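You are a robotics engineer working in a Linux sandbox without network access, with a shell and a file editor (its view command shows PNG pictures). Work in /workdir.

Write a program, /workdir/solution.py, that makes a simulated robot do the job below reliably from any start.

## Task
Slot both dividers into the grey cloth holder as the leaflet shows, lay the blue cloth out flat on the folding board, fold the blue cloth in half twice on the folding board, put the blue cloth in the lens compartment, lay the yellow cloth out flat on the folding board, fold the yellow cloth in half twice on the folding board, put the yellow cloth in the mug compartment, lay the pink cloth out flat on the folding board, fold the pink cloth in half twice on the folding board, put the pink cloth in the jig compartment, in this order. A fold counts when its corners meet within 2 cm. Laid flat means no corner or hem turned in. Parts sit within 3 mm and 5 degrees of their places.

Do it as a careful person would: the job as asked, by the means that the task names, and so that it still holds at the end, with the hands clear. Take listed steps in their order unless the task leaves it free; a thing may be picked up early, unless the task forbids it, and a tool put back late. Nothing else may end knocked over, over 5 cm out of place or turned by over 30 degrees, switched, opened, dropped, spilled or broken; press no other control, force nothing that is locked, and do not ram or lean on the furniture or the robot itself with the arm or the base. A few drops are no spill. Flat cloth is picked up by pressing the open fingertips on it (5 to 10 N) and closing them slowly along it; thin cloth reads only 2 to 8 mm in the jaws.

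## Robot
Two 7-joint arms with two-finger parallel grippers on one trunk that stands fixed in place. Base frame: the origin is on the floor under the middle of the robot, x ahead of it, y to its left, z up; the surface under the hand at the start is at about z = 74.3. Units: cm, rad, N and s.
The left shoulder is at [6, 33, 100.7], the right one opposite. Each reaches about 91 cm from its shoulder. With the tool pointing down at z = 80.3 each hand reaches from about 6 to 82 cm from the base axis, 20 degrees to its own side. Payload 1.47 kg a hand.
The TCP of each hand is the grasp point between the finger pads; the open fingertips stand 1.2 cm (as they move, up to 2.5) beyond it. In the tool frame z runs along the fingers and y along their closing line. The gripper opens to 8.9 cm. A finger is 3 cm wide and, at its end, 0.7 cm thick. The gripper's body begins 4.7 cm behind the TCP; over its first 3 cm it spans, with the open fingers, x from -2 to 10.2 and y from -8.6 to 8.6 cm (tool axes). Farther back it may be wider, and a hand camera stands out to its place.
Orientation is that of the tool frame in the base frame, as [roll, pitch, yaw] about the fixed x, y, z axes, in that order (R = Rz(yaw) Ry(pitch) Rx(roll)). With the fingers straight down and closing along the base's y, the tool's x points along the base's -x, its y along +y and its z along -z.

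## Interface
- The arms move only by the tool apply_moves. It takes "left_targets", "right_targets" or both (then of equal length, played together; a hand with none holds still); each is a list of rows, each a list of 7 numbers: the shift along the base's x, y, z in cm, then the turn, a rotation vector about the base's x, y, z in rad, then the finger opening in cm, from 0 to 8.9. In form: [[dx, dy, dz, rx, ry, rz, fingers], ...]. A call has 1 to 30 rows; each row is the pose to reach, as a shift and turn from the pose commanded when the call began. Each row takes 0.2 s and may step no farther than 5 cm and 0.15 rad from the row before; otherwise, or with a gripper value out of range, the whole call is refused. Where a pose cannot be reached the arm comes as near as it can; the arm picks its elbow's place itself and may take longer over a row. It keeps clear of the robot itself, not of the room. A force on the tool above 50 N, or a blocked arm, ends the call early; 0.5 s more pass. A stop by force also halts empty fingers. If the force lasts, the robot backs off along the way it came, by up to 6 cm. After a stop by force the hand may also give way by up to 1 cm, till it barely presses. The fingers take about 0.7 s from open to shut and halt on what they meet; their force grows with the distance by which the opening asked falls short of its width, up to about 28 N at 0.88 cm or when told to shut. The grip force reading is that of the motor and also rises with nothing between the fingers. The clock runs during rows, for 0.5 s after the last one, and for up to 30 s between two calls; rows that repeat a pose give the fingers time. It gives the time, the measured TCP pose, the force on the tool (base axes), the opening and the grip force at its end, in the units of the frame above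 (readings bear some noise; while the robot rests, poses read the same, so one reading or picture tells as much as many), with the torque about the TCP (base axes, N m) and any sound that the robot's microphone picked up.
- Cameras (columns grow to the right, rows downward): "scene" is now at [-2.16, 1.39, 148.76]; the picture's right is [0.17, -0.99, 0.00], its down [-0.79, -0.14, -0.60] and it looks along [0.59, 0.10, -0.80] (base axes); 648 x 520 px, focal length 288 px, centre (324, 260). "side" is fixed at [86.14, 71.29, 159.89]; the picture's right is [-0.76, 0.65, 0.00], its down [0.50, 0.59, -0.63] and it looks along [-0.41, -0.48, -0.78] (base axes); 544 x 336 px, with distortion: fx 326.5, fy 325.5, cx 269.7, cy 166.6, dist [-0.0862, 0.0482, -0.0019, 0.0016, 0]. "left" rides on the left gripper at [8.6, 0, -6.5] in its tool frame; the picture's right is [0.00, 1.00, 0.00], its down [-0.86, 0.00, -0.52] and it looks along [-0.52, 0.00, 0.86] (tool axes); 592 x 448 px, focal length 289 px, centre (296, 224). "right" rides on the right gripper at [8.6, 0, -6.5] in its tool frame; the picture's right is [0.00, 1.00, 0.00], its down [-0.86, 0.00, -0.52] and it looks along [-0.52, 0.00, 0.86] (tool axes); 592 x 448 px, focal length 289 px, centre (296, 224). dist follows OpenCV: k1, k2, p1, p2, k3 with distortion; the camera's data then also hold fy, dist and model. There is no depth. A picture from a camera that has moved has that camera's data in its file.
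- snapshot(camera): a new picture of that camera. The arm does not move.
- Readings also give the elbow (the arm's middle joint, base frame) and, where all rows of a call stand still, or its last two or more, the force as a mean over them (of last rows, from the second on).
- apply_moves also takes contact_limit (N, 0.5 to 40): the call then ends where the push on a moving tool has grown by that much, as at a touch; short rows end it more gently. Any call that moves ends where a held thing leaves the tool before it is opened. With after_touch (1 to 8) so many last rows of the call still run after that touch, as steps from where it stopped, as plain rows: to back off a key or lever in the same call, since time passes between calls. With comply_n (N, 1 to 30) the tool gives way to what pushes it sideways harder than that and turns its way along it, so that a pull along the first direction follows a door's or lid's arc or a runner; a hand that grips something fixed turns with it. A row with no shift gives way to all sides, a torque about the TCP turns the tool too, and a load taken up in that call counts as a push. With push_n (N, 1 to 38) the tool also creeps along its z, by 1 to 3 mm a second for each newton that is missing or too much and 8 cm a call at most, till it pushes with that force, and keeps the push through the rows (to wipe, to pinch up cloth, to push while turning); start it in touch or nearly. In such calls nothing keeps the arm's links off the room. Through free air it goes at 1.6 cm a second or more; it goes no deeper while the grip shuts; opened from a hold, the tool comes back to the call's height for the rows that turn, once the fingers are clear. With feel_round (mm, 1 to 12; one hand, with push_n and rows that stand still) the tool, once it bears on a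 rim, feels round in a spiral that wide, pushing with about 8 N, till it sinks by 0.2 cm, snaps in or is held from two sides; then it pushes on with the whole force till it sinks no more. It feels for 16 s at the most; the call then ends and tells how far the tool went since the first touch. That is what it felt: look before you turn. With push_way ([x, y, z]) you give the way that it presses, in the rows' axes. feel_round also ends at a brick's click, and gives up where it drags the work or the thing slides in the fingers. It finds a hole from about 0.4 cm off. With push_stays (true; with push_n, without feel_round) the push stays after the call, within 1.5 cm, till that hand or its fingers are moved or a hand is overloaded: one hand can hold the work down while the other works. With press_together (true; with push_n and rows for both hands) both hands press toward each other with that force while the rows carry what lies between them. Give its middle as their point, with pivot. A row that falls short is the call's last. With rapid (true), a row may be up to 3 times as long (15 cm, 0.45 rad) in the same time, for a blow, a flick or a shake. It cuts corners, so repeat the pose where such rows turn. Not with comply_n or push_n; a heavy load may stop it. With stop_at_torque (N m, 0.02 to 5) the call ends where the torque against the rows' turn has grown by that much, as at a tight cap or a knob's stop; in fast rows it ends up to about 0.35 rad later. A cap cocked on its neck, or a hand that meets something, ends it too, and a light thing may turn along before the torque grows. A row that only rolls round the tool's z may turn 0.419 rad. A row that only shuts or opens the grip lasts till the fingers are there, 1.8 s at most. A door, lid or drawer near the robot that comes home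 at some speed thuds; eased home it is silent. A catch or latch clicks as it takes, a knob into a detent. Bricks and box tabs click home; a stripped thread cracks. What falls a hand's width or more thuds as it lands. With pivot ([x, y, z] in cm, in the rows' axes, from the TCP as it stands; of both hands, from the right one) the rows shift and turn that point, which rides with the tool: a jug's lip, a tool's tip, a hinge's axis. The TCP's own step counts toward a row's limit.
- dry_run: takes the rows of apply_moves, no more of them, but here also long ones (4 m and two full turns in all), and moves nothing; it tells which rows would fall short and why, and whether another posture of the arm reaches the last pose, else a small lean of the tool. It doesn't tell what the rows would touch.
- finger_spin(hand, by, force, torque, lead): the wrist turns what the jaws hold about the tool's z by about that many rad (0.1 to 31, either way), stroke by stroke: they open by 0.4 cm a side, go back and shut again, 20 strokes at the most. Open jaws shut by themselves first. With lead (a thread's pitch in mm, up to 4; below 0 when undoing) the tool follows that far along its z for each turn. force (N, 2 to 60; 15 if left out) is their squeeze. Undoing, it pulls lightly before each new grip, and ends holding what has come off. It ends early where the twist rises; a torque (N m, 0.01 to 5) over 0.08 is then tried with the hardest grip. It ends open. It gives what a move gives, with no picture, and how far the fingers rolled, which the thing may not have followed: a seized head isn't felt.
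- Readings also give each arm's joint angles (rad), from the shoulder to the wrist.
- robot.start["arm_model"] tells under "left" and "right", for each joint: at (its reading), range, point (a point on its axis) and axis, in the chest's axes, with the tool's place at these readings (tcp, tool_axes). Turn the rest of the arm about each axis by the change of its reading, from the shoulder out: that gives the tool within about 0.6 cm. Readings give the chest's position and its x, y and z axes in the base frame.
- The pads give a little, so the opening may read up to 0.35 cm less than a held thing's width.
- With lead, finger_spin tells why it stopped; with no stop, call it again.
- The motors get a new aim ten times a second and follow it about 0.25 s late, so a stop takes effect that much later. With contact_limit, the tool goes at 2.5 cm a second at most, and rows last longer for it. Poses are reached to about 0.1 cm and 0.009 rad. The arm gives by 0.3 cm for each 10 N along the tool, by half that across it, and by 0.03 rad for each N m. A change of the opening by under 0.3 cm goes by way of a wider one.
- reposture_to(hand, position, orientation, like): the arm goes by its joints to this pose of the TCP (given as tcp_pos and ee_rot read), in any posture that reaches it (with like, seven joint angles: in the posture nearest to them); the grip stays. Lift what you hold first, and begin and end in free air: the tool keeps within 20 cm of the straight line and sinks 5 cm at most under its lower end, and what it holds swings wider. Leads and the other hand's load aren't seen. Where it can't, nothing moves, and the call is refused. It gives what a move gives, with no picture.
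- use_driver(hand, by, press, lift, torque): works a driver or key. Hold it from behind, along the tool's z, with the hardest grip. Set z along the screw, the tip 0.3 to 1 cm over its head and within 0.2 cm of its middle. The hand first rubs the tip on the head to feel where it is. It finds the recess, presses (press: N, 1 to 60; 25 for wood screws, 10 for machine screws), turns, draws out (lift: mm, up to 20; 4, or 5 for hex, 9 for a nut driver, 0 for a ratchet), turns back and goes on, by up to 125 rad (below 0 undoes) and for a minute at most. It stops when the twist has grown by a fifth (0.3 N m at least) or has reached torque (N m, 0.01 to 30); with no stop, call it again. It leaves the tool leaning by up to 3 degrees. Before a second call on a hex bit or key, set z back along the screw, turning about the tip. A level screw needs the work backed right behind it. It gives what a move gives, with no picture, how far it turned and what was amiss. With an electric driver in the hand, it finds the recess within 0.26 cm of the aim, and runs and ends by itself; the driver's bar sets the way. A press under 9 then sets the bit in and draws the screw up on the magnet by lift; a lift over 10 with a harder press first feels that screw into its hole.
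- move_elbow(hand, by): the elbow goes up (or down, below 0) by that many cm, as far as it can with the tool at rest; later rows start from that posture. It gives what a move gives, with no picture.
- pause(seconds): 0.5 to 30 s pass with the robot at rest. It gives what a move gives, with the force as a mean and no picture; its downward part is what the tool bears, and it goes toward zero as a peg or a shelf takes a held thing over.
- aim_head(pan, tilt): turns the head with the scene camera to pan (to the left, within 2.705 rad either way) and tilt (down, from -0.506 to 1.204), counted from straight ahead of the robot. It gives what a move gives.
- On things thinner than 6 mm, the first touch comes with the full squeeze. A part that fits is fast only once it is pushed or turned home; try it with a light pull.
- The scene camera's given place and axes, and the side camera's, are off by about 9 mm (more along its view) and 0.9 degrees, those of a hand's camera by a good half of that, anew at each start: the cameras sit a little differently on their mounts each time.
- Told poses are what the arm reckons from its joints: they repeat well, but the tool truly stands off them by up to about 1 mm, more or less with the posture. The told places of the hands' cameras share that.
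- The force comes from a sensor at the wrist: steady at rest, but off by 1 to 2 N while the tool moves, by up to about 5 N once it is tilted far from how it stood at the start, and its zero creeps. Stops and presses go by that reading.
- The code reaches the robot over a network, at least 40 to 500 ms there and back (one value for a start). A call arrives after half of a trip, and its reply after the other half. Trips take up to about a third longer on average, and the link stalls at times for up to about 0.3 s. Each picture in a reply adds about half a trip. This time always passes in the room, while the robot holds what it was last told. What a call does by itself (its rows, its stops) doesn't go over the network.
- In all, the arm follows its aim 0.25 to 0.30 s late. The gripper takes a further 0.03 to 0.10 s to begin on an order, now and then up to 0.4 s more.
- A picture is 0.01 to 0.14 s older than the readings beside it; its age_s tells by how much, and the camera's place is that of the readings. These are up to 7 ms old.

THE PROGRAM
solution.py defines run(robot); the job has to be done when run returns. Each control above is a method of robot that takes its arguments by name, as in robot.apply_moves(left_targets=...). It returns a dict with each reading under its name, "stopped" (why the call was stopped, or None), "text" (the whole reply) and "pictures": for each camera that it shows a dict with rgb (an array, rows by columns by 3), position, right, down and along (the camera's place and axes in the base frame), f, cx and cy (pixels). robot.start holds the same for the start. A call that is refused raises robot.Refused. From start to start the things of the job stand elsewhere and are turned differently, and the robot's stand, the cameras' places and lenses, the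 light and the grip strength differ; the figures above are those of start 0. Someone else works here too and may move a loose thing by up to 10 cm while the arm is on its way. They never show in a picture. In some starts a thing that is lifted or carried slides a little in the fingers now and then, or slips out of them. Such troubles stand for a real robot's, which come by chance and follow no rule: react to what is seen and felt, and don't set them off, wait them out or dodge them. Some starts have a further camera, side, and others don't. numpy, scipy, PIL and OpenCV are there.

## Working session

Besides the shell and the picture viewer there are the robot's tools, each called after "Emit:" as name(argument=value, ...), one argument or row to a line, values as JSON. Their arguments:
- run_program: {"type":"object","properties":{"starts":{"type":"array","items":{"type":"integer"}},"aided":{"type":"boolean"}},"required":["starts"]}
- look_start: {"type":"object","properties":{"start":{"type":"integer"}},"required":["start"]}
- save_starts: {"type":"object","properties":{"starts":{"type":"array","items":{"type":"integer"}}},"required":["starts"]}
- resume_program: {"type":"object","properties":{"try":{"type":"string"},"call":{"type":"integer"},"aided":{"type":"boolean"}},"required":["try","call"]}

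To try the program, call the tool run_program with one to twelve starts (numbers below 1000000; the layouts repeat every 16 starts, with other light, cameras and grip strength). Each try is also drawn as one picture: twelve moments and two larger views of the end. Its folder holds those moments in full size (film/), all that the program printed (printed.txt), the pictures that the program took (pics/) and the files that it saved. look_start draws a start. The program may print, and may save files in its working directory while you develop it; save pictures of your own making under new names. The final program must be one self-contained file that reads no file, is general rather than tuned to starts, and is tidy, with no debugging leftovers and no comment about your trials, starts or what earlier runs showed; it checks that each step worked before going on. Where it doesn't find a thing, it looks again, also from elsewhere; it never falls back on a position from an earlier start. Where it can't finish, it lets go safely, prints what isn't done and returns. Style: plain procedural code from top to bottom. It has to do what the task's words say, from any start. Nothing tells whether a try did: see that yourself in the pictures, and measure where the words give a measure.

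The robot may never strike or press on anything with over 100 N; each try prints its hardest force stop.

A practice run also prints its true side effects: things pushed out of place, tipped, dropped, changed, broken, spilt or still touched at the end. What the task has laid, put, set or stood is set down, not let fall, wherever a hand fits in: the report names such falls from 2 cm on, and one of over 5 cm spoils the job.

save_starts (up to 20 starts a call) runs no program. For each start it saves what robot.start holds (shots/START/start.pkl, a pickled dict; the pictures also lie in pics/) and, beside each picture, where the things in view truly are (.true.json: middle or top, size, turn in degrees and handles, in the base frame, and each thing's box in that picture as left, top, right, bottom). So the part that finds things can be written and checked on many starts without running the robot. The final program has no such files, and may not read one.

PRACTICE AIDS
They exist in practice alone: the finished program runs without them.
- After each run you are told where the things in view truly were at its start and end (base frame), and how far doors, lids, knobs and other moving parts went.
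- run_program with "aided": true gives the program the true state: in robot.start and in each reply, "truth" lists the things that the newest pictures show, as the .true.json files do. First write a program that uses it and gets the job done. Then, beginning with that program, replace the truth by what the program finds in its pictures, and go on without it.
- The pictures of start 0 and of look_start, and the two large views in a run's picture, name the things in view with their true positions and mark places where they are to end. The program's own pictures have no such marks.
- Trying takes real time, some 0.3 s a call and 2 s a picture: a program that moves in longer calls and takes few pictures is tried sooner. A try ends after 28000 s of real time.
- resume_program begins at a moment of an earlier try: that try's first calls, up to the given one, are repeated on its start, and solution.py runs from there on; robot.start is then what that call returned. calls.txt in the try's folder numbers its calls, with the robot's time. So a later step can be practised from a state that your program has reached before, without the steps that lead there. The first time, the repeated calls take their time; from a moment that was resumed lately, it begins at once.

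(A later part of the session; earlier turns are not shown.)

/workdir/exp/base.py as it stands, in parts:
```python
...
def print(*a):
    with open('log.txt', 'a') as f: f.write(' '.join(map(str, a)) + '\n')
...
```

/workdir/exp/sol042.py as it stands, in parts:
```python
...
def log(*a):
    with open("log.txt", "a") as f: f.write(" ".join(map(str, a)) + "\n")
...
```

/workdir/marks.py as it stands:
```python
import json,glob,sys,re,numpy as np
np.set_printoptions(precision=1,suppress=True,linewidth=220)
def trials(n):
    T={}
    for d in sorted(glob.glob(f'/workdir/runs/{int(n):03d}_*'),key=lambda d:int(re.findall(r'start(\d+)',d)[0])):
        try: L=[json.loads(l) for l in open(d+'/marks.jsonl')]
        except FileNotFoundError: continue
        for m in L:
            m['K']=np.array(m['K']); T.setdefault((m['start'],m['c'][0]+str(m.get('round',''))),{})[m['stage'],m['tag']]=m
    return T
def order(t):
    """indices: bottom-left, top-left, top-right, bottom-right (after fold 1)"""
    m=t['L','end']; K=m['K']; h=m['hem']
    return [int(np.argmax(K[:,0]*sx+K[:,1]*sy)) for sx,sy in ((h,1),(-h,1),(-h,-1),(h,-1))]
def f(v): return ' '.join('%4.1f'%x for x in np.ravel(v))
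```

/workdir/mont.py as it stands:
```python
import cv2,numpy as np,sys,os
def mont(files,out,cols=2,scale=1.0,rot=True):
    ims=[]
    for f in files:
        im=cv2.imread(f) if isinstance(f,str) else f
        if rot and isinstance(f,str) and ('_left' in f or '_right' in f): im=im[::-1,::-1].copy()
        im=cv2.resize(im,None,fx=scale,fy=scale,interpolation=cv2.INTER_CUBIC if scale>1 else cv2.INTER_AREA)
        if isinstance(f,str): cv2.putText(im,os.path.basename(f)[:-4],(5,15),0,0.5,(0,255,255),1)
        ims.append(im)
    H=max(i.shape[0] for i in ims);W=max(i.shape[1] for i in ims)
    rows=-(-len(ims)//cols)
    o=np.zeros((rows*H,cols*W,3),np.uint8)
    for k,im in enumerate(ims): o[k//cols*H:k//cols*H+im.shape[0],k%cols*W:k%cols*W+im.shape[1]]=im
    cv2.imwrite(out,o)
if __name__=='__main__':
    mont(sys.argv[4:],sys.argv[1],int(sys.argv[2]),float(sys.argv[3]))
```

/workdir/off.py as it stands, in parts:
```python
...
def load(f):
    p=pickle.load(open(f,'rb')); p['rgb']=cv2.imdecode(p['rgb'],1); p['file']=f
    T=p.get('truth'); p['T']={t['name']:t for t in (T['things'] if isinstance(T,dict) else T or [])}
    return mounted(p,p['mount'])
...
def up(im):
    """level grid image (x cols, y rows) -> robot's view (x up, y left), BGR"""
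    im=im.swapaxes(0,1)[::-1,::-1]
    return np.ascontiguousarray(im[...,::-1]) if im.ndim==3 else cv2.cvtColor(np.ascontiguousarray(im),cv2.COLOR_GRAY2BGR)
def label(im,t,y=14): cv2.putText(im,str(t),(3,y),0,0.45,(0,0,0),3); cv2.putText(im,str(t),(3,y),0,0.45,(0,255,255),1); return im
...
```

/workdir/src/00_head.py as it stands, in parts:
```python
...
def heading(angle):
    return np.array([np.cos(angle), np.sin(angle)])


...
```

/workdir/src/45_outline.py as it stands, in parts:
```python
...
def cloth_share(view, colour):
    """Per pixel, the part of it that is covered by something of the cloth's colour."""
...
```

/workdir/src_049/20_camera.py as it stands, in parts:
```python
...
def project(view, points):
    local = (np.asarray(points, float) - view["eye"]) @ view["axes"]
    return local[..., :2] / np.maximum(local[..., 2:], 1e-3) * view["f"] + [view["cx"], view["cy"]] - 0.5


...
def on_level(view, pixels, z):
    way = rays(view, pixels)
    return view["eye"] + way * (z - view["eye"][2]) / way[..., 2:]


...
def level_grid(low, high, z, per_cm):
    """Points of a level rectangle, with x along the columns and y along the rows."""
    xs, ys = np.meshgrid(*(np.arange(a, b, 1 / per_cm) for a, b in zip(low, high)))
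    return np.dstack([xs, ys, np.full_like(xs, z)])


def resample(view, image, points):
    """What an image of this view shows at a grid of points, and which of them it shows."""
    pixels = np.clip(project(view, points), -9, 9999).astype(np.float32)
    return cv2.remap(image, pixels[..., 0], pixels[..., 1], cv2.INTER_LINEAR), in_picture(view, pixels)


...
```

```bash
cd /workdir && cat src/30_survey.py
```

```text
# ---------------------------------------------------------------- board and holder

def thin_lines(view):
    """Per pixel, how much brighter it is than a dark, grey ground close around it."""
    grey = cv2.GaussianBlur(view["rgb"].astype(np.float32).mean(axis=2), (0, 0), 0.7)
    ground = cv2.morphologyEx(grey, cv2.MORPH_OPEN, np.ones((7, 7)))
    return (grey - ground) / (ground + 10)


def find_board(view, z):
    """The folding board's frame, from its white grid, or None."""
    points = level_grid((5, -90), (100, 90), z, 4)
    lines, _ = resample(view, thin_lines(view), points)
    lines = cv2.GaussianBlur(np.minimum(lines, 0.12), (0, 0), 1.2)[::2, ::2]
    patch = level_grid((-20, -20), (20.1, 20.1), 0, 2)
    best, frame = 0.7, None
    for yaw in np.radians(np.arange(-44, 46, 2)):
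        local = np.abs(into_frame(np.array([0, 0, 0, yaw]), patch.reshape(-1, 3))[:, :2])
        off = np.minimum(local, np.abs(local - GRID)).min(axis=1)
        inside = local.max(axis=1) < GRID + 1
        pattern = np.exp(-(off / 0.6) ** 2) * inside
        pattern = (pattern - pattern[inside].mean()) * inside
        pattern = (pattern / pattern[pattern > 0].sum() / 0.04).reshape(patch.shape[:2])
        _, score, _, (i, j) = cv2.minMaxLoc(cv2.filter2D(lines, -1, pattern, borderType=cv2.BORDER_CONSTANT))
        if score > best:
            best, frame = score, np.append(points[2 * j, 2 * i], yaw)
    return frame


def board_crossings(view, frame):
    """The crossings of the board's white lines, as pairs of place on the board and pixel."""
    lines = thin_lines(view)
    across = np.arange(-0.9, 0.91, 0.03)
    along = np.concatenate([np.arange(-11.5, -1, 0.1), np.arange(1.1, 11.55, 0.1)])
    fitted = {}
    for axis, place in itertools.product((0, 1), (-GRID, 0, GRID)):
        local = np.zeros((len(along), len(across), 3))
        local[..., axis], local[..., 1 - axis] = np.meshgrid(place + across, along)
        strip, seen = resample(view, lines, from_frame(frame, local.reshape(-1, 3)).reshape(local.shape))
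        strip = gaussian_filter1d(strip.reshape(-1, 7, len(across)).mean(axis=1), 2, axis=1)
        good = seen.reshape(len(strip), -1).all(axis=1) & (strip.max(axis=1) - np.median(strip, axis=1) > 0.06)
        weight = np.maximum(strip - 0.6 * strip.max(axis=1, keepdims=True), 0) + 1e-9
        found, at = weight @ across / weight.sum(axis=1), along.reshape(-1, 7).mean(axis=1)
        for slack in (0.4, 0.15, 0.06, 0.06):
            if good.sum() < 17:
                break
            line = np.polyfit(at[good], found[good], 1)
            good &= np.abs(np.polyval(line, at) - found) < slack
        else:
            fitted[axis, place] = line + [0, place]
    pairs = []
    for x, y in itertools.product((-GRID, 0, GRID), repeat=2):
        if (0, x) in fitted and (1, y) in fitted:
            (a, b), (c, d) = fitted[0, x], fitted[1, y]
            crossing = np.append(np.linalg.solve([[1, -a], [-c, 1]], [b, d]), 0)
            pairs.append(((x, y, 0), project(view, from_frame(frame, crossing))))
    return pairs


def find_labels(view, z):
    """The middles of the coloured labels on the holder's floor that this view shows whole."""
    found = {}
    for colour in LABELS:
        for outline in patches(colourfulness(view, colour) > (0.42 if colour == "yellow" else 0.3), 60):
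            if not in_picture(view, outline).all():
                continue
            hull = cv2.convexHull(on_level(view, outline, z)[:, :2].astype(np.float32))
            short, long = sorted(cv2.minAreaRect(hull)[1])
            if abs(short - 4) < 0.9 and abs(long - 10) < 1 and cv2.contourArea(hull) > 0.85 * short * long:
                found[colour] = np.append(middle_of(hull), z)
    return found


def holder_frame(labels):
    """The holder's frame from two or three of its labels, or None if they do not fit it."""
    if len(labels) < 2:
        return None
    seen = np.array(list(labels.values()))
    own = np.array([LABELS[colour] for colour in labels])
    a, b = (own - own.mean(axis=0)) @ [1, 1j, 0], (seen - seen.mean(axis=0)) @ [1, 1j, 0]
    frame = np.array([0, 0, 0, np.angle(np.vdot(a, b))])
    frame[:3] = (seen - from_frame(frame, own)).mean(axis=0)
    return frame if np.abs(seen - from_frame(frame, own)).max() < 1.0 else None


def calibrate(job, sightings):
    """Fit both hand cameras' mounts and the frames of board and holder to all sightings."""
    def unpack(x):
        mounts = {"left": x[:6], "right": x[6:12]}
        return mounts, {"board": np.insert(x[12:15], 2, job["board"][2]), "holder": x[15:19]}

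    def misfit(x):
        mounts, frames = unpack(x)
        errors = [x[:12] / np.tile([0.6, 0.6, 0.6, 0.012, 0.012, 0.012], 2) * 1.5]
        for picture, thing, pairs in sightings:
            own, pixels = map(np.array, zip(*pairs))
            errors.append((project(mounted(picture, mounts), from_frame(frames[thing], own)) - pixels).ravel())
        return np.concatenate(errors)

    first = np.concatenate([np.zeros(12), job["board"][[0, 1, 3]], job["holder"]])
    fit = least_squares(misfit, first, loss="soft_l1", x_scale="jac")
    job["mount"], frames = unpack(fit.x)
    job.update(frames)
    return np.median(np.abs(fit.fun[12:]))


def parked(job, hand):
    """A pose that leaves the board to the other hand and in view of the head."""
    place = from_frame(job["board"], [-3, 36 * SIDE[hand], 30])
    return pose(place, place[2], azimuth(job, hand, place), opening=WIDE)


def park(job, hands=HANDS):
    ways = {h: parked(job, h) for h in hands}
    ways = {h: q for h, q in ways.items() if np.linalg.norm((q - job["pose"][h])[:3]) > 2}
    if ways:
        move(job, ways)
    for hand in hands:
        untwist(job, hand)


def head_search(job, finder):
    """What the finder makes of the head's picture, turning the head if need be, or None."""
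    found = finder(look(job, "scene"))
    if found is None:
        first = job["reply"]["head pan, tilt"]
        for pan in (0.45, -0.45, 0.9, -0.9):
            job["robot"].aim_head(pan=first[0] + pan, tilt=first[1])
            found = finder(look(job, "scene"))
            if found is not None:
                break
        job["robot"].aim_head(pan=first[0], tilt=first[1])
    return found


def hand_search(job, finder, places):
    """What the finder makes of a close look at one of these places, or None."""
    for place in places:
        hand = min(HANDS, key=lambda h: np.linalg.norm(parked(job, h)[:3] - place))
        park(job, [OTHER[hand]])
        found = finder(look_at(job, hand, place, 46))
        if found is not None:
            return found
    return None


def locate_board(job):
    def finder(view):
        return find_board(view, WORK_LEVEL)

    for _ in range(3):
        job["board"] = head_search(job, finder)
        if job["board"] is not None:
            return
        move(job, {h: changed(job["pose"][h], by=(0, 15 * SIDE[h], 0)) for h in HANDS})
    raise Unfinished("the folding board is not to be seen")


def locate_holder(job):
    def finder(view):
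        return holder_frame(find_labels(view, job["board"][2]))

    job["holder"] = head_search(job, finder)
    if job["holder"] is None:
        job["holder"] = hand_search(job, finder, from_frame(job["board"], [[0, y, 0] for y in (-35, -50, 35)]))
    if job["holder"] is None:
        raise Unfinished("the cloth holder is not to be seen")


def views_round(job, hand, frame, height):
    """Looks at a place from both sides with the hand turned alike, and from above with it turned."""
    ahead = azimuth(job, hand, frame)
    for swing, aside in ((-1.3, 0), (0, -12), (0, 12), (1.3, 0)):
        target = frame[:3] + np.append(aside * heading(ahead + np.pi / 2), 0)
        yield look_at(job, hand, target, height, ahead + swing, -0.1 * heading(ahead + swing))


def front_edge(job, pictures):
    """Where the table ends in front of the board: the place along the board's x at which the brightness jumps."""
    local = level_grid((-28, -14), (-BOARD / 2 - 0.7, 14), -BOARD_THICK, 10)
    points = from_frame(job["board"], local.reshape(-1, 3)).reshape(local.shape)
    jumps = 0
    for picture in pictures:
        grey, seen = resample(mounted(picture, job["mount"]), picture["rgb"].astype(np.float32).mean(axis=2), points)
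        jumps += (np.diff(grey, axis=1) * (seen[:, 1:] & seen[:, :-1])).sum(axis=0)
    return local[0, np.abs(gaussian_filter1d(jumps, 1)).argmax(), 0] + 0.05


def survey(job):
    """Find board and holder, feel the board's height and calibrate the hand cameras on them."""
    locate_board(job)
    park(job)
    locate_holder(job)
    sightings = []
    job["level"] = {}
    for hand in HANDS:
        park(job, [OTHER[hand]])
        for view in views_round(job, hand, job["board"], 38):
            seen = find_board(view, job["board"][2])
            if seen is not None and np.linalg.norm(seen - job["board"]) < 7:
                job["board"] = seen
                sightings.append((view, "board", board_crossings(view, seen)))
        move(job, {hand: within_reach(job, hand, pose(job["board"], job["board"][2] + 3, job["pose"][hand][3] - 0.7))})
        touch_down(job, hand, job["board"][2] - 3, step=0.45)
        job["level"][hand] = job["pose"][hand][2]
        rise(job, [hand], job["level"][hand] + 15)
    for view in views_round(job, "right", job["holder"], 30):
        labels = find_labels(view, job["holder"][2])
        sightings.append((view, "holder", [(LABELS[c], project(view, labels[c])) for c in labels]))
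    job["board"][2] = np.mean(list(job["level"].values()))
    job["table"] = job["board"][2] - BOARD_THICK
    if calibrate(job, [s for s in sightings if s[2]]) > 2:
        raise Unfinished("the views of board and holder do not agree")
    job["front"] = front_edge(job, [picture for picture, thing, _ in sightings if thing == "board"])
```

```bash
cd /workdir && cat zs.py st.py | head -90; ls runs | tail -30; python3 - <<'E'
import glob,pickle
n=0
for f in sorted(glob.glob('runs/050_*/p*.pkl')):
    p=pickle.load(open(f,'rb'))
    if (p['tag'] or '').startswith('c '): n+=1; print(f[5:],p['tag'],p['camera'])
print(n)
E
```

```text
from off import *
from d9 import rounds,get
D=lambda K:np.linalg.norm((K[:,None]-K[None])[...,:2],axis=2).max()
def samples(runs,stage):
    for name,M in rounds(runs):
        m=get(M,stage,'end'); L=get(M,'L','end')
        if not m or not L: continue
        K=L['K']; i=[int(np.argmax(K[:,0]*sx+K[:,1]*sy)) for sx,sy in ((-1,1),(1,1),(1,-1),(-1,-1))]
        n,s=name.split(':'); d=f"runs/{int(n):03d}_start{m['start']}"
        p=load(f"{d}/p{m['pic']:03d}.pkl")
        if m['c']+' cloth' not in p['T']: continue
        yield name,m['c'],p,np.array(p['T'][m['c']+' cloth']['own_corners'])[i]
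def tile(name,c,p,K,half=9.5,k=10):
    mid=np.array(p['T'][c+' cloth']['centre'][:2])
    pts=level_grid(mid-half,mid+half,74.8,k); im=resample(p,p['rgb'].astype(np.float32),pts)[0]; mask=resample(p,cloth_share(p,c),pts)[0]>0.5
    g=im.mean(axis=2); med=np.median(g[mask])
    im=np.where(mask[...,None],im*(np.clip((g/med-1)*2.5+1,0.35,2)*140/np.maximum(g,1))[...,None],im*0.3+100)
    im=np.clip(im,0,255).astype(np.uint8)
    for q,col in zip(K,((255,0,0),(0,255,0),(255,255,255),(0,0,0))):
        u=(on_level(p,project(p,q),74.8)[:2]-mid+half)*k; cv2.circle(im,tuple(int(x) for x in u.round()),2,col,-1)
    return label(up(im),f"{name} {D(K):.1f}")
if __name__=='__main__':
    S=sorted(samples([int(a) for a in sys.argv[1].split(',')],sys.argv[2]),key=lambda s:-D(s[3]))
    S=[s for s in S if D(s[3])<6]; print(len(S))
    mont([tile(*s) for s in S[int(sys.argv[3]):int(sys.argv[4])]],'view/a.png',8,1)
from marks import *
D=lambda K,n=2:np.linalg.norm((K[:,None]-K[None])[...,:n],axis=2).max()
def rounds(n):
    for d in sorted(glob.glob(f'/workdir/runs/{int(n):03d}_*'),key=lambda d:int(d.split('start')[-1])):
        try: A=[json.loads(l) for l in open(d+'/marks.jsonl')]
        except FileNotFoundError: continue
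        for m in A: m['K']=np.array(m['K'])
        for c in ('blue','yellow','pink'):
            for r in range(20):
                L=[m for m in A if m['c']==c and m['round']==r]
                if L: yield '%3d%s%d'%(L[0]['start'],c[0],r),L,{(m['stage'],m['tag']):m for m in L}
def idx(t):
    K=t['L','end']['K']; return [int(np.argmax(K[:,0]*sx+K[:,1]*sy)) for sx,sy in ((-1,1),(1,1),(1,-1),(-1,-1))]
if __name__=='__main__':
  for name,L,t in rounds(sys.argv[1]):
    acts=''.join(m['tag'][0]+('%d'%min(99,100*m['open']) if len(sys.argv)>2 else '') for m in L if m['stage']=='L' and re.match('fetch|pull$|turn|spread|unfold|comb|over',m['tag']))
    s=name+' %-6s'%acts
    if ('L','end') in t: s+=' %.2f'%t['L','end']['open']; i=idx(t)
    if ('F1','end') in t:
        K=t['F1','end']['K'][i]; s+=' F1 %s |%s z%.1f'%(f((K[1]-K[0])[:2]),f((K[2]-K[3])[:2]),K[:,2].max())
    elif ('F1','servo') in t: V=t['F1','servo']['V']; s+=' abort %s %s'%(f(V['seen_left']),f(V['seen_right']))
    if ('F2','end') in t:
        K=t['F2','end']['K'][i]; s+=' F2 %s z%.1f D %.1f'%(f((K[3]-K[0])[:2]),K[:,2].max(),D(K))
    if ('S','end') in t: K=t['S','end']['K']; s+=' S %.1f (%.1f)'%(D(K),D(K,3))
    print(s,'@%d'%L[-1]['t'],*[L[-1]['V'].get(k) for k in sys.argv[3:]])
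048_start132
048_start133
048_start135
048_start136
048_start137
048_start141
048_start142
048_start143
049_start144
049_start145
049_start146
049_start148
049_start149
049_start150
049_start151
049_start154
049_start157
049_start159
050_start160
050_start161
050_start162
050_start164
050_start165
050_start166
050_start167
050_start169
050_start170
050_start173
050_start174
050_start175
050_start160/p032.pkl c F1 blue 56.683 25.901 0.787 left
050_start160/p033.pkl c F1 blue 54.867 0.344 -0.784 left
050_start160/p047.pkl c F1 blue 55.512 26.863 0.787 left
050_start160/p048.pkl c F1 blue 57.357 1.544 -0.784 left
050_start160/p062.pkl c F1 blue 57.912 27.155 0.787 left
050_start160/p063.pkl c F1 blue 56.233 1.936 -0.784 left
050_start160/p067.pkl c F2 blue 55.363 1.831 -0.784 left
050_start160/p070.pkl c S blue 36.800 -9.907 -3.927 right
050_start161/p029.pkl c F1 blue 55.126 12.547 0.786 right
050_start161/p030.pkl c F1 blue 56.496 -13.543 -0.784 right
050_start161/p033.pkl c F2 blue 55.967 0.322 -0.784 left
050_start162/p028.pkl c F1 blue 46.931 -8.380 0.785 right
050_start162/p029.pkl c F1 blue 44.902 -33.591 -0.786 right
050_start162/p032.pkl c F2 blue 45.837 -19.700 -0.786 right
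050_start162/p035.pkl c S blue 27.407 -42.901 -3.928 right
050_start164/p028.pkl c F1 blue 51.171 5.659 0.786 right
050_start164/p029.pkl c F1 blue 49.899 -19.987 -0.784 right
050_start164/p043.pkl c F1 blue 51.477 6.256 0.786 right
050_start164/p044.pkl c F1 blue 52.056 -19.544 -0.784 right
050_start164/p047.pkl c F2 blue 50.285 -5.154 -0.784 left
050_start164/p064.pkl c F1 blue 53.557 5.969 0.786 right
050_start164/p065.pkl c F1 blue 49.895 -19.667 -0.784 right
050_start164/p068.pkl c F2 blue 50.510 -4.683 -0.784 left
050_start164/p071.pkl c S blue 32.022 -29.151 -3.925 right
050_start165/p028.pkl c F1 blue 51.280 16.587 0.785 left
050_start165/p029.pkl c F1 blue 49.308 -9.519 -0.786 left
050_start165/p032.pkl c F2 blue 51.489 1.944 -0.786 left
050_start166/p029.pkl c F1 blue 56.391 15.901 0.786 left
050_start166/p030.pkl c F1 blue 57.122 -10.150 -0.785 left
050_start166/p033.pkl c F2 blue 55.694 1.317 -0.785 left
050_start166/p036.pkl c S blue 37.430 -18.805 -3.928 right
050_start167/p029.pkl c F1 blue 50.980 10.743 0.787 right
050_start167/p030.pkl c F1 blue 51.256 -15.391 -0.784 right
050_start167/p044.pkl c F1 blue 50.887 11.607 0.787 right
050_start167/p045.pkl c F1 blue 50.497 -14.496 -0.784 right
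050_start167/p048.pkl c F2 blue 50.648 0.365 -0.784 left
050_start167/p072.pkl c F1 blue 51.154 12.053 0.787 right
050_start167/p073.pkl c F1 blue 50.970 -14.373 -0.784 right
050_start167/p076.pkl c F2 blue 50.778 0.737 -0.784 left
050_start167/p079.pkl c S blue 32.010 -24.724 -3.927 right
050_start169/p028.pkl c F1 blue 52.196 15.924 0.786 left
050_start169/p029.pkl c F1 blue 48.850 -9.193 -0.785 left
050_start169/p032.pkl c F2 blue 50.172 1.298 -0.785 left
050_start169/p053.pkl c F1 blue 51.644 15.138 0.786 left
050_start169/p054.pkl c F1 blue 51.306 -10.721 -0.785 left
050_start169/p068.pkl c F1 blue 51.553 14.935 0.786 left
050_start169/p069.pkl c F1 blue 49.657 -10.246 -0.785 left
050_start169/p072.pkl c F2 blue 50.763 1.282 -0.785 left
050_start170/p028.pkl c F1 blue 51.408 16.483 0.785 left
050_start170/p029.pkl c F1 blue 49.287 -9.139 -0.786 left
050_start170/p032.pkl c F2 blue 50.970 1.779 -0.786 left
050_start173/p050.pkl c F1 blue 46.626 -20.536 0.786 right
050_start173/p051.pkl c F1 blue 43.952 -46.481 -0.785 right
050_start173/p071.pkl c F1 blue 46.607 -20.718 0.786 right
050_start173/p072.pkl c F1 blue 47.643 -46.027 -0.785 right
050_start173/p076.pkl c F2 blue 46.339 -29.771 -0.785 right
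050_start173/p079.pkl c S blue 28.139 -53.693 -3.925 right
050_start174/p029.pkl c F1 blue 55.909 21.669 0.784 left
050_start174/p030.pkl c F1 blue 55.898 -5.128 -0.786 left
050_start174/p033.pkl c F2 blue 55.718 1.276 -0.786 left
050_start174/p065.pkl c F1 blue 57.678 20.367 0.784 left
050_start174/p066.pkl c F1 blue 54.651 -5.583 -0.786 left
050_start174/p080.pkl c F1 blue 56.681 21.111 0.784 left
050_start174/p081.pkl c F1 blue 56.893 -5.224 -0.786 left
050_start175/p029.pkl c F1 blue 60.541 16.816 0.785 left
050_start175/p030.pkl c F1 blue 61.792 -8.982 -0.785 left
050_start175/p033.pkl c F2 blue 60.474 1.515 -0.785 left
050_start175/p036.pkl c S blue 41.897 -19.277 -3.927 right
050_start175/p060.pkl c F1 blue 59.345 17.199 0.785 left
050_start175/p061.pkl c F1 blue 61.837 -8.210 -0.785 left
050_start175/p075.pkl c F1 blue 62.244 17.324 0.785 left
050_start175/p076.pkl c F1 blue 61.466 -7.685 -0.785 left
050_start175/p079.pkl c F2 blue 60.247 1.467 -0.785 left
73
```

```bash
cd /workdir && cat off.py | head -50; cat > cg.py <<'E'
from off import *
import glob,sys
D=lambda K,n=2:np.linalg.norm((K[:,None]-K[None])[...,:n],axis=2).max()
def closeups(runs,stages):
    for n in runs:
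        for f in sorted(glob.glob(f'runs/{n:03d}_*/p*.pkl')):
            pass
        for d in sorted(glob.glob(f'runs/{n:03d}_*')):
            for l in open(d+'/log.txt'):
                w=l.split()
                if len(w)>9 and w[1]=='photo' and w[4]=='c' and w[5] in stages:
                    p=load(f'{d}/{w[2]}.pkl'); c=w[6]; corner=np.array([float(w[7]),float(w[8])]); out=float(w[9])
                    if c+' cloth' not in p['T']: continue
                    K=np.array(p['T'][c+' cloth']['own_corners']); K=K[np.argsort(np.linalg.norm(K[:,:2]-corner,axis=1))[:2 if w[5]=='F1' else 4]]
                    yield f"{n}:{d.split('start')[1]}{c[0]} {w[2][1:]} {w[5]}",c,p,K[np.argsort(K[:,2])],corner,out
def raw(name,c,p,K,corner,out,k=22,half=5):
    z=74.7
    mid=corner-1.5*heading(out)
    pts=level_grid(mid-half,mid+half,z,k); im=resample(p,p['rgb'].astype(np.float32),pts)[0]; mask=resample(p,cloth_share(p,c),pts)[0]>0.5
    g=im.mean(axis=2); med=np.median(g[mask])
    im=np.clip(np.where(mask[...,None],np.clip((g/med-1)*2.5+1,0.2,2)[...,None]*np.array([130,130,130]),[60,90,60]),0,255).astype(np.uint8)
    for q,col in zip(K,((255,0,0),(0,255,0),(0,120,255),(255,255,0))):
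        u=(on_level(p,project(p,q),z)[:2]-mid+half)*k; cv2.circle(im,tuple(int(x) for x in u.round()),2,col,-1)
    return label(label(up(im),name),f"{D(K):.1f} {D(K,3):.1f}",30)
if __name__=='__main__':
    S=sorted(closeups([int(a) for a in sys.argv[1].split(',')],sys.argv[2].split(',')),key=lambda s:-D(s[3]))
    mont([raw(*s) for s in S[int(sys.argv[3]):int(sys.argv[4])]],'view/a.png',7,1)
E
python3 cg.py 50 F2,S 0 28
```

```text
"""offline helpers: loads src/*.py into this namespace"""
import glob,pickle,os,sys,re
exec(''.join(open(f).read() for f in sorted(glob.glob('/workdir/src/*.py'))))
from mont import mont
np.set_printoptions(precision=2,suppress=True,linewidth=200)
def load(f):
    p=pickle.load(open(f,'rb')); p['rgb']=cv2.imdecode(p['rgb'],1); p['file']=f
    T=p.get('truth'); p['T']={t['name']:t for t in (T['things'] if isinstance(T,dict) else T or [])}
    return mounted(p,p['mount'])
def loadall(d): return [load(f) for f in sorted(glob.glob(d+'/p[0-9]*.pkl'))]
def runs(n): return sorted(glob.glob(f'/workdir/runs/{int(n):03d}_*'),key=lambda d:int(re.findall(r'start(\d+)',d)[0]))
def up(im):
    """level grid image (x cols, y rows) -> robot's view (x up, y left), BGR"""
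    im=im.swapaxes(0,1)[::-1,::-1]
    return np.ascontiguousarray(im[...,::-1]) if im.ndim==3 else cv2.cvtColor(np.ascontiguousarray(im),cv2.COLOR_GRAY2BGR)
def label(im,t,y=14): cv2.putText(im,str(t),(3,y),0,0.45,(0,0,0),3); cv2.putText(im,str(t),(3,y),0,0.45,(0,255,255),1); return im
def pic(p): return label(np.ascontiguousarray(p['rgb'][::-1,::-1,::-1] if p['camera']!='scene' else p['rgb'][...,::-1]),f"{p['file'][-17:-4]} {p['tag']}")
```

View /workdir/view/a.png

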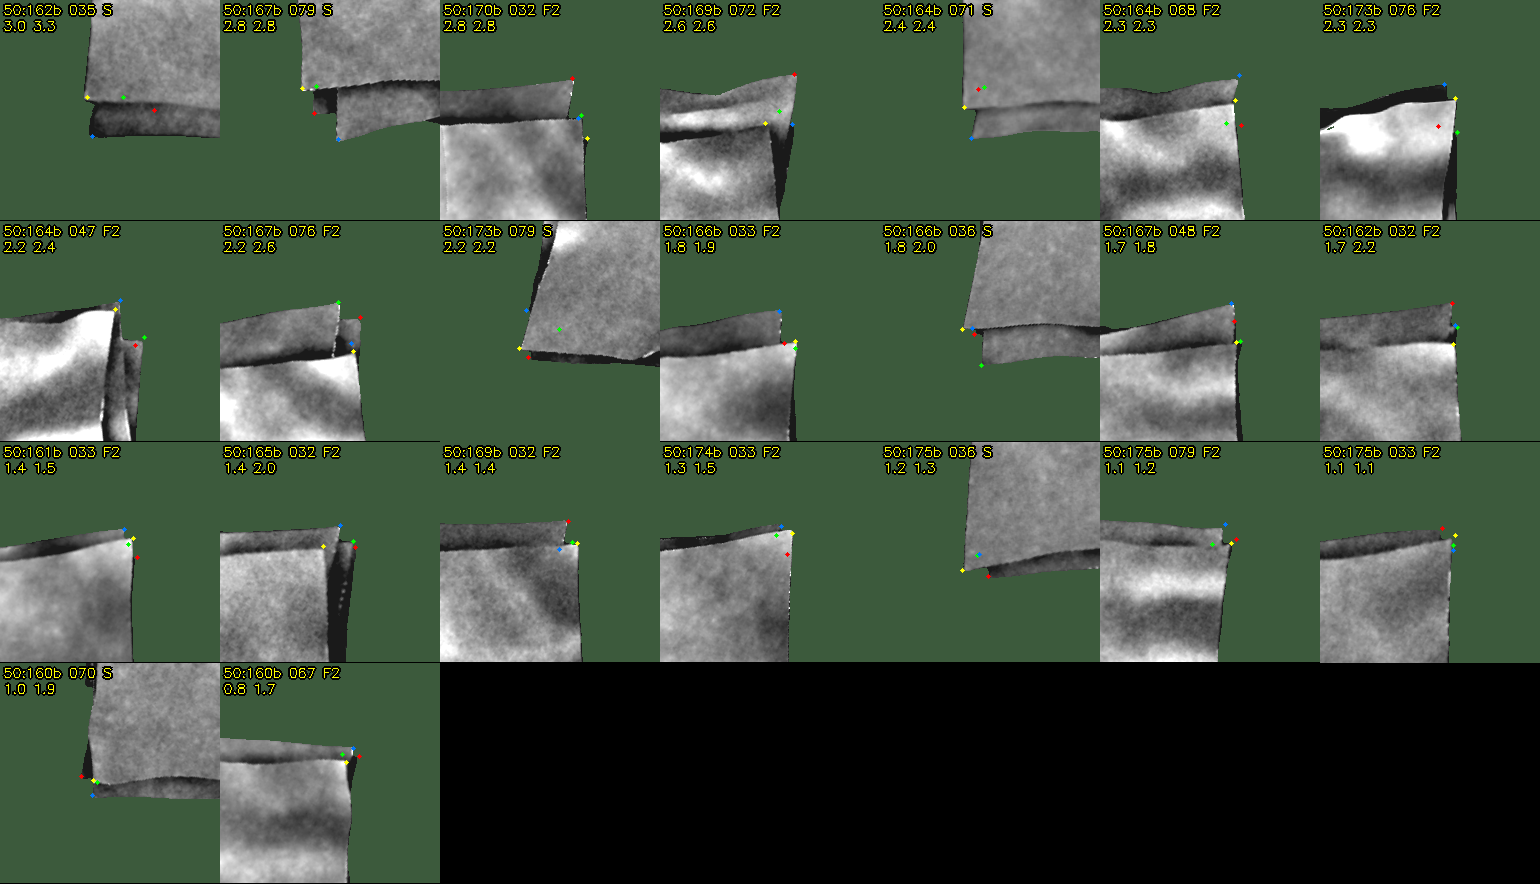

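```bash
cd /workdir && python3 cg.py 50 F1 0 42
```

```text
(no output)
```

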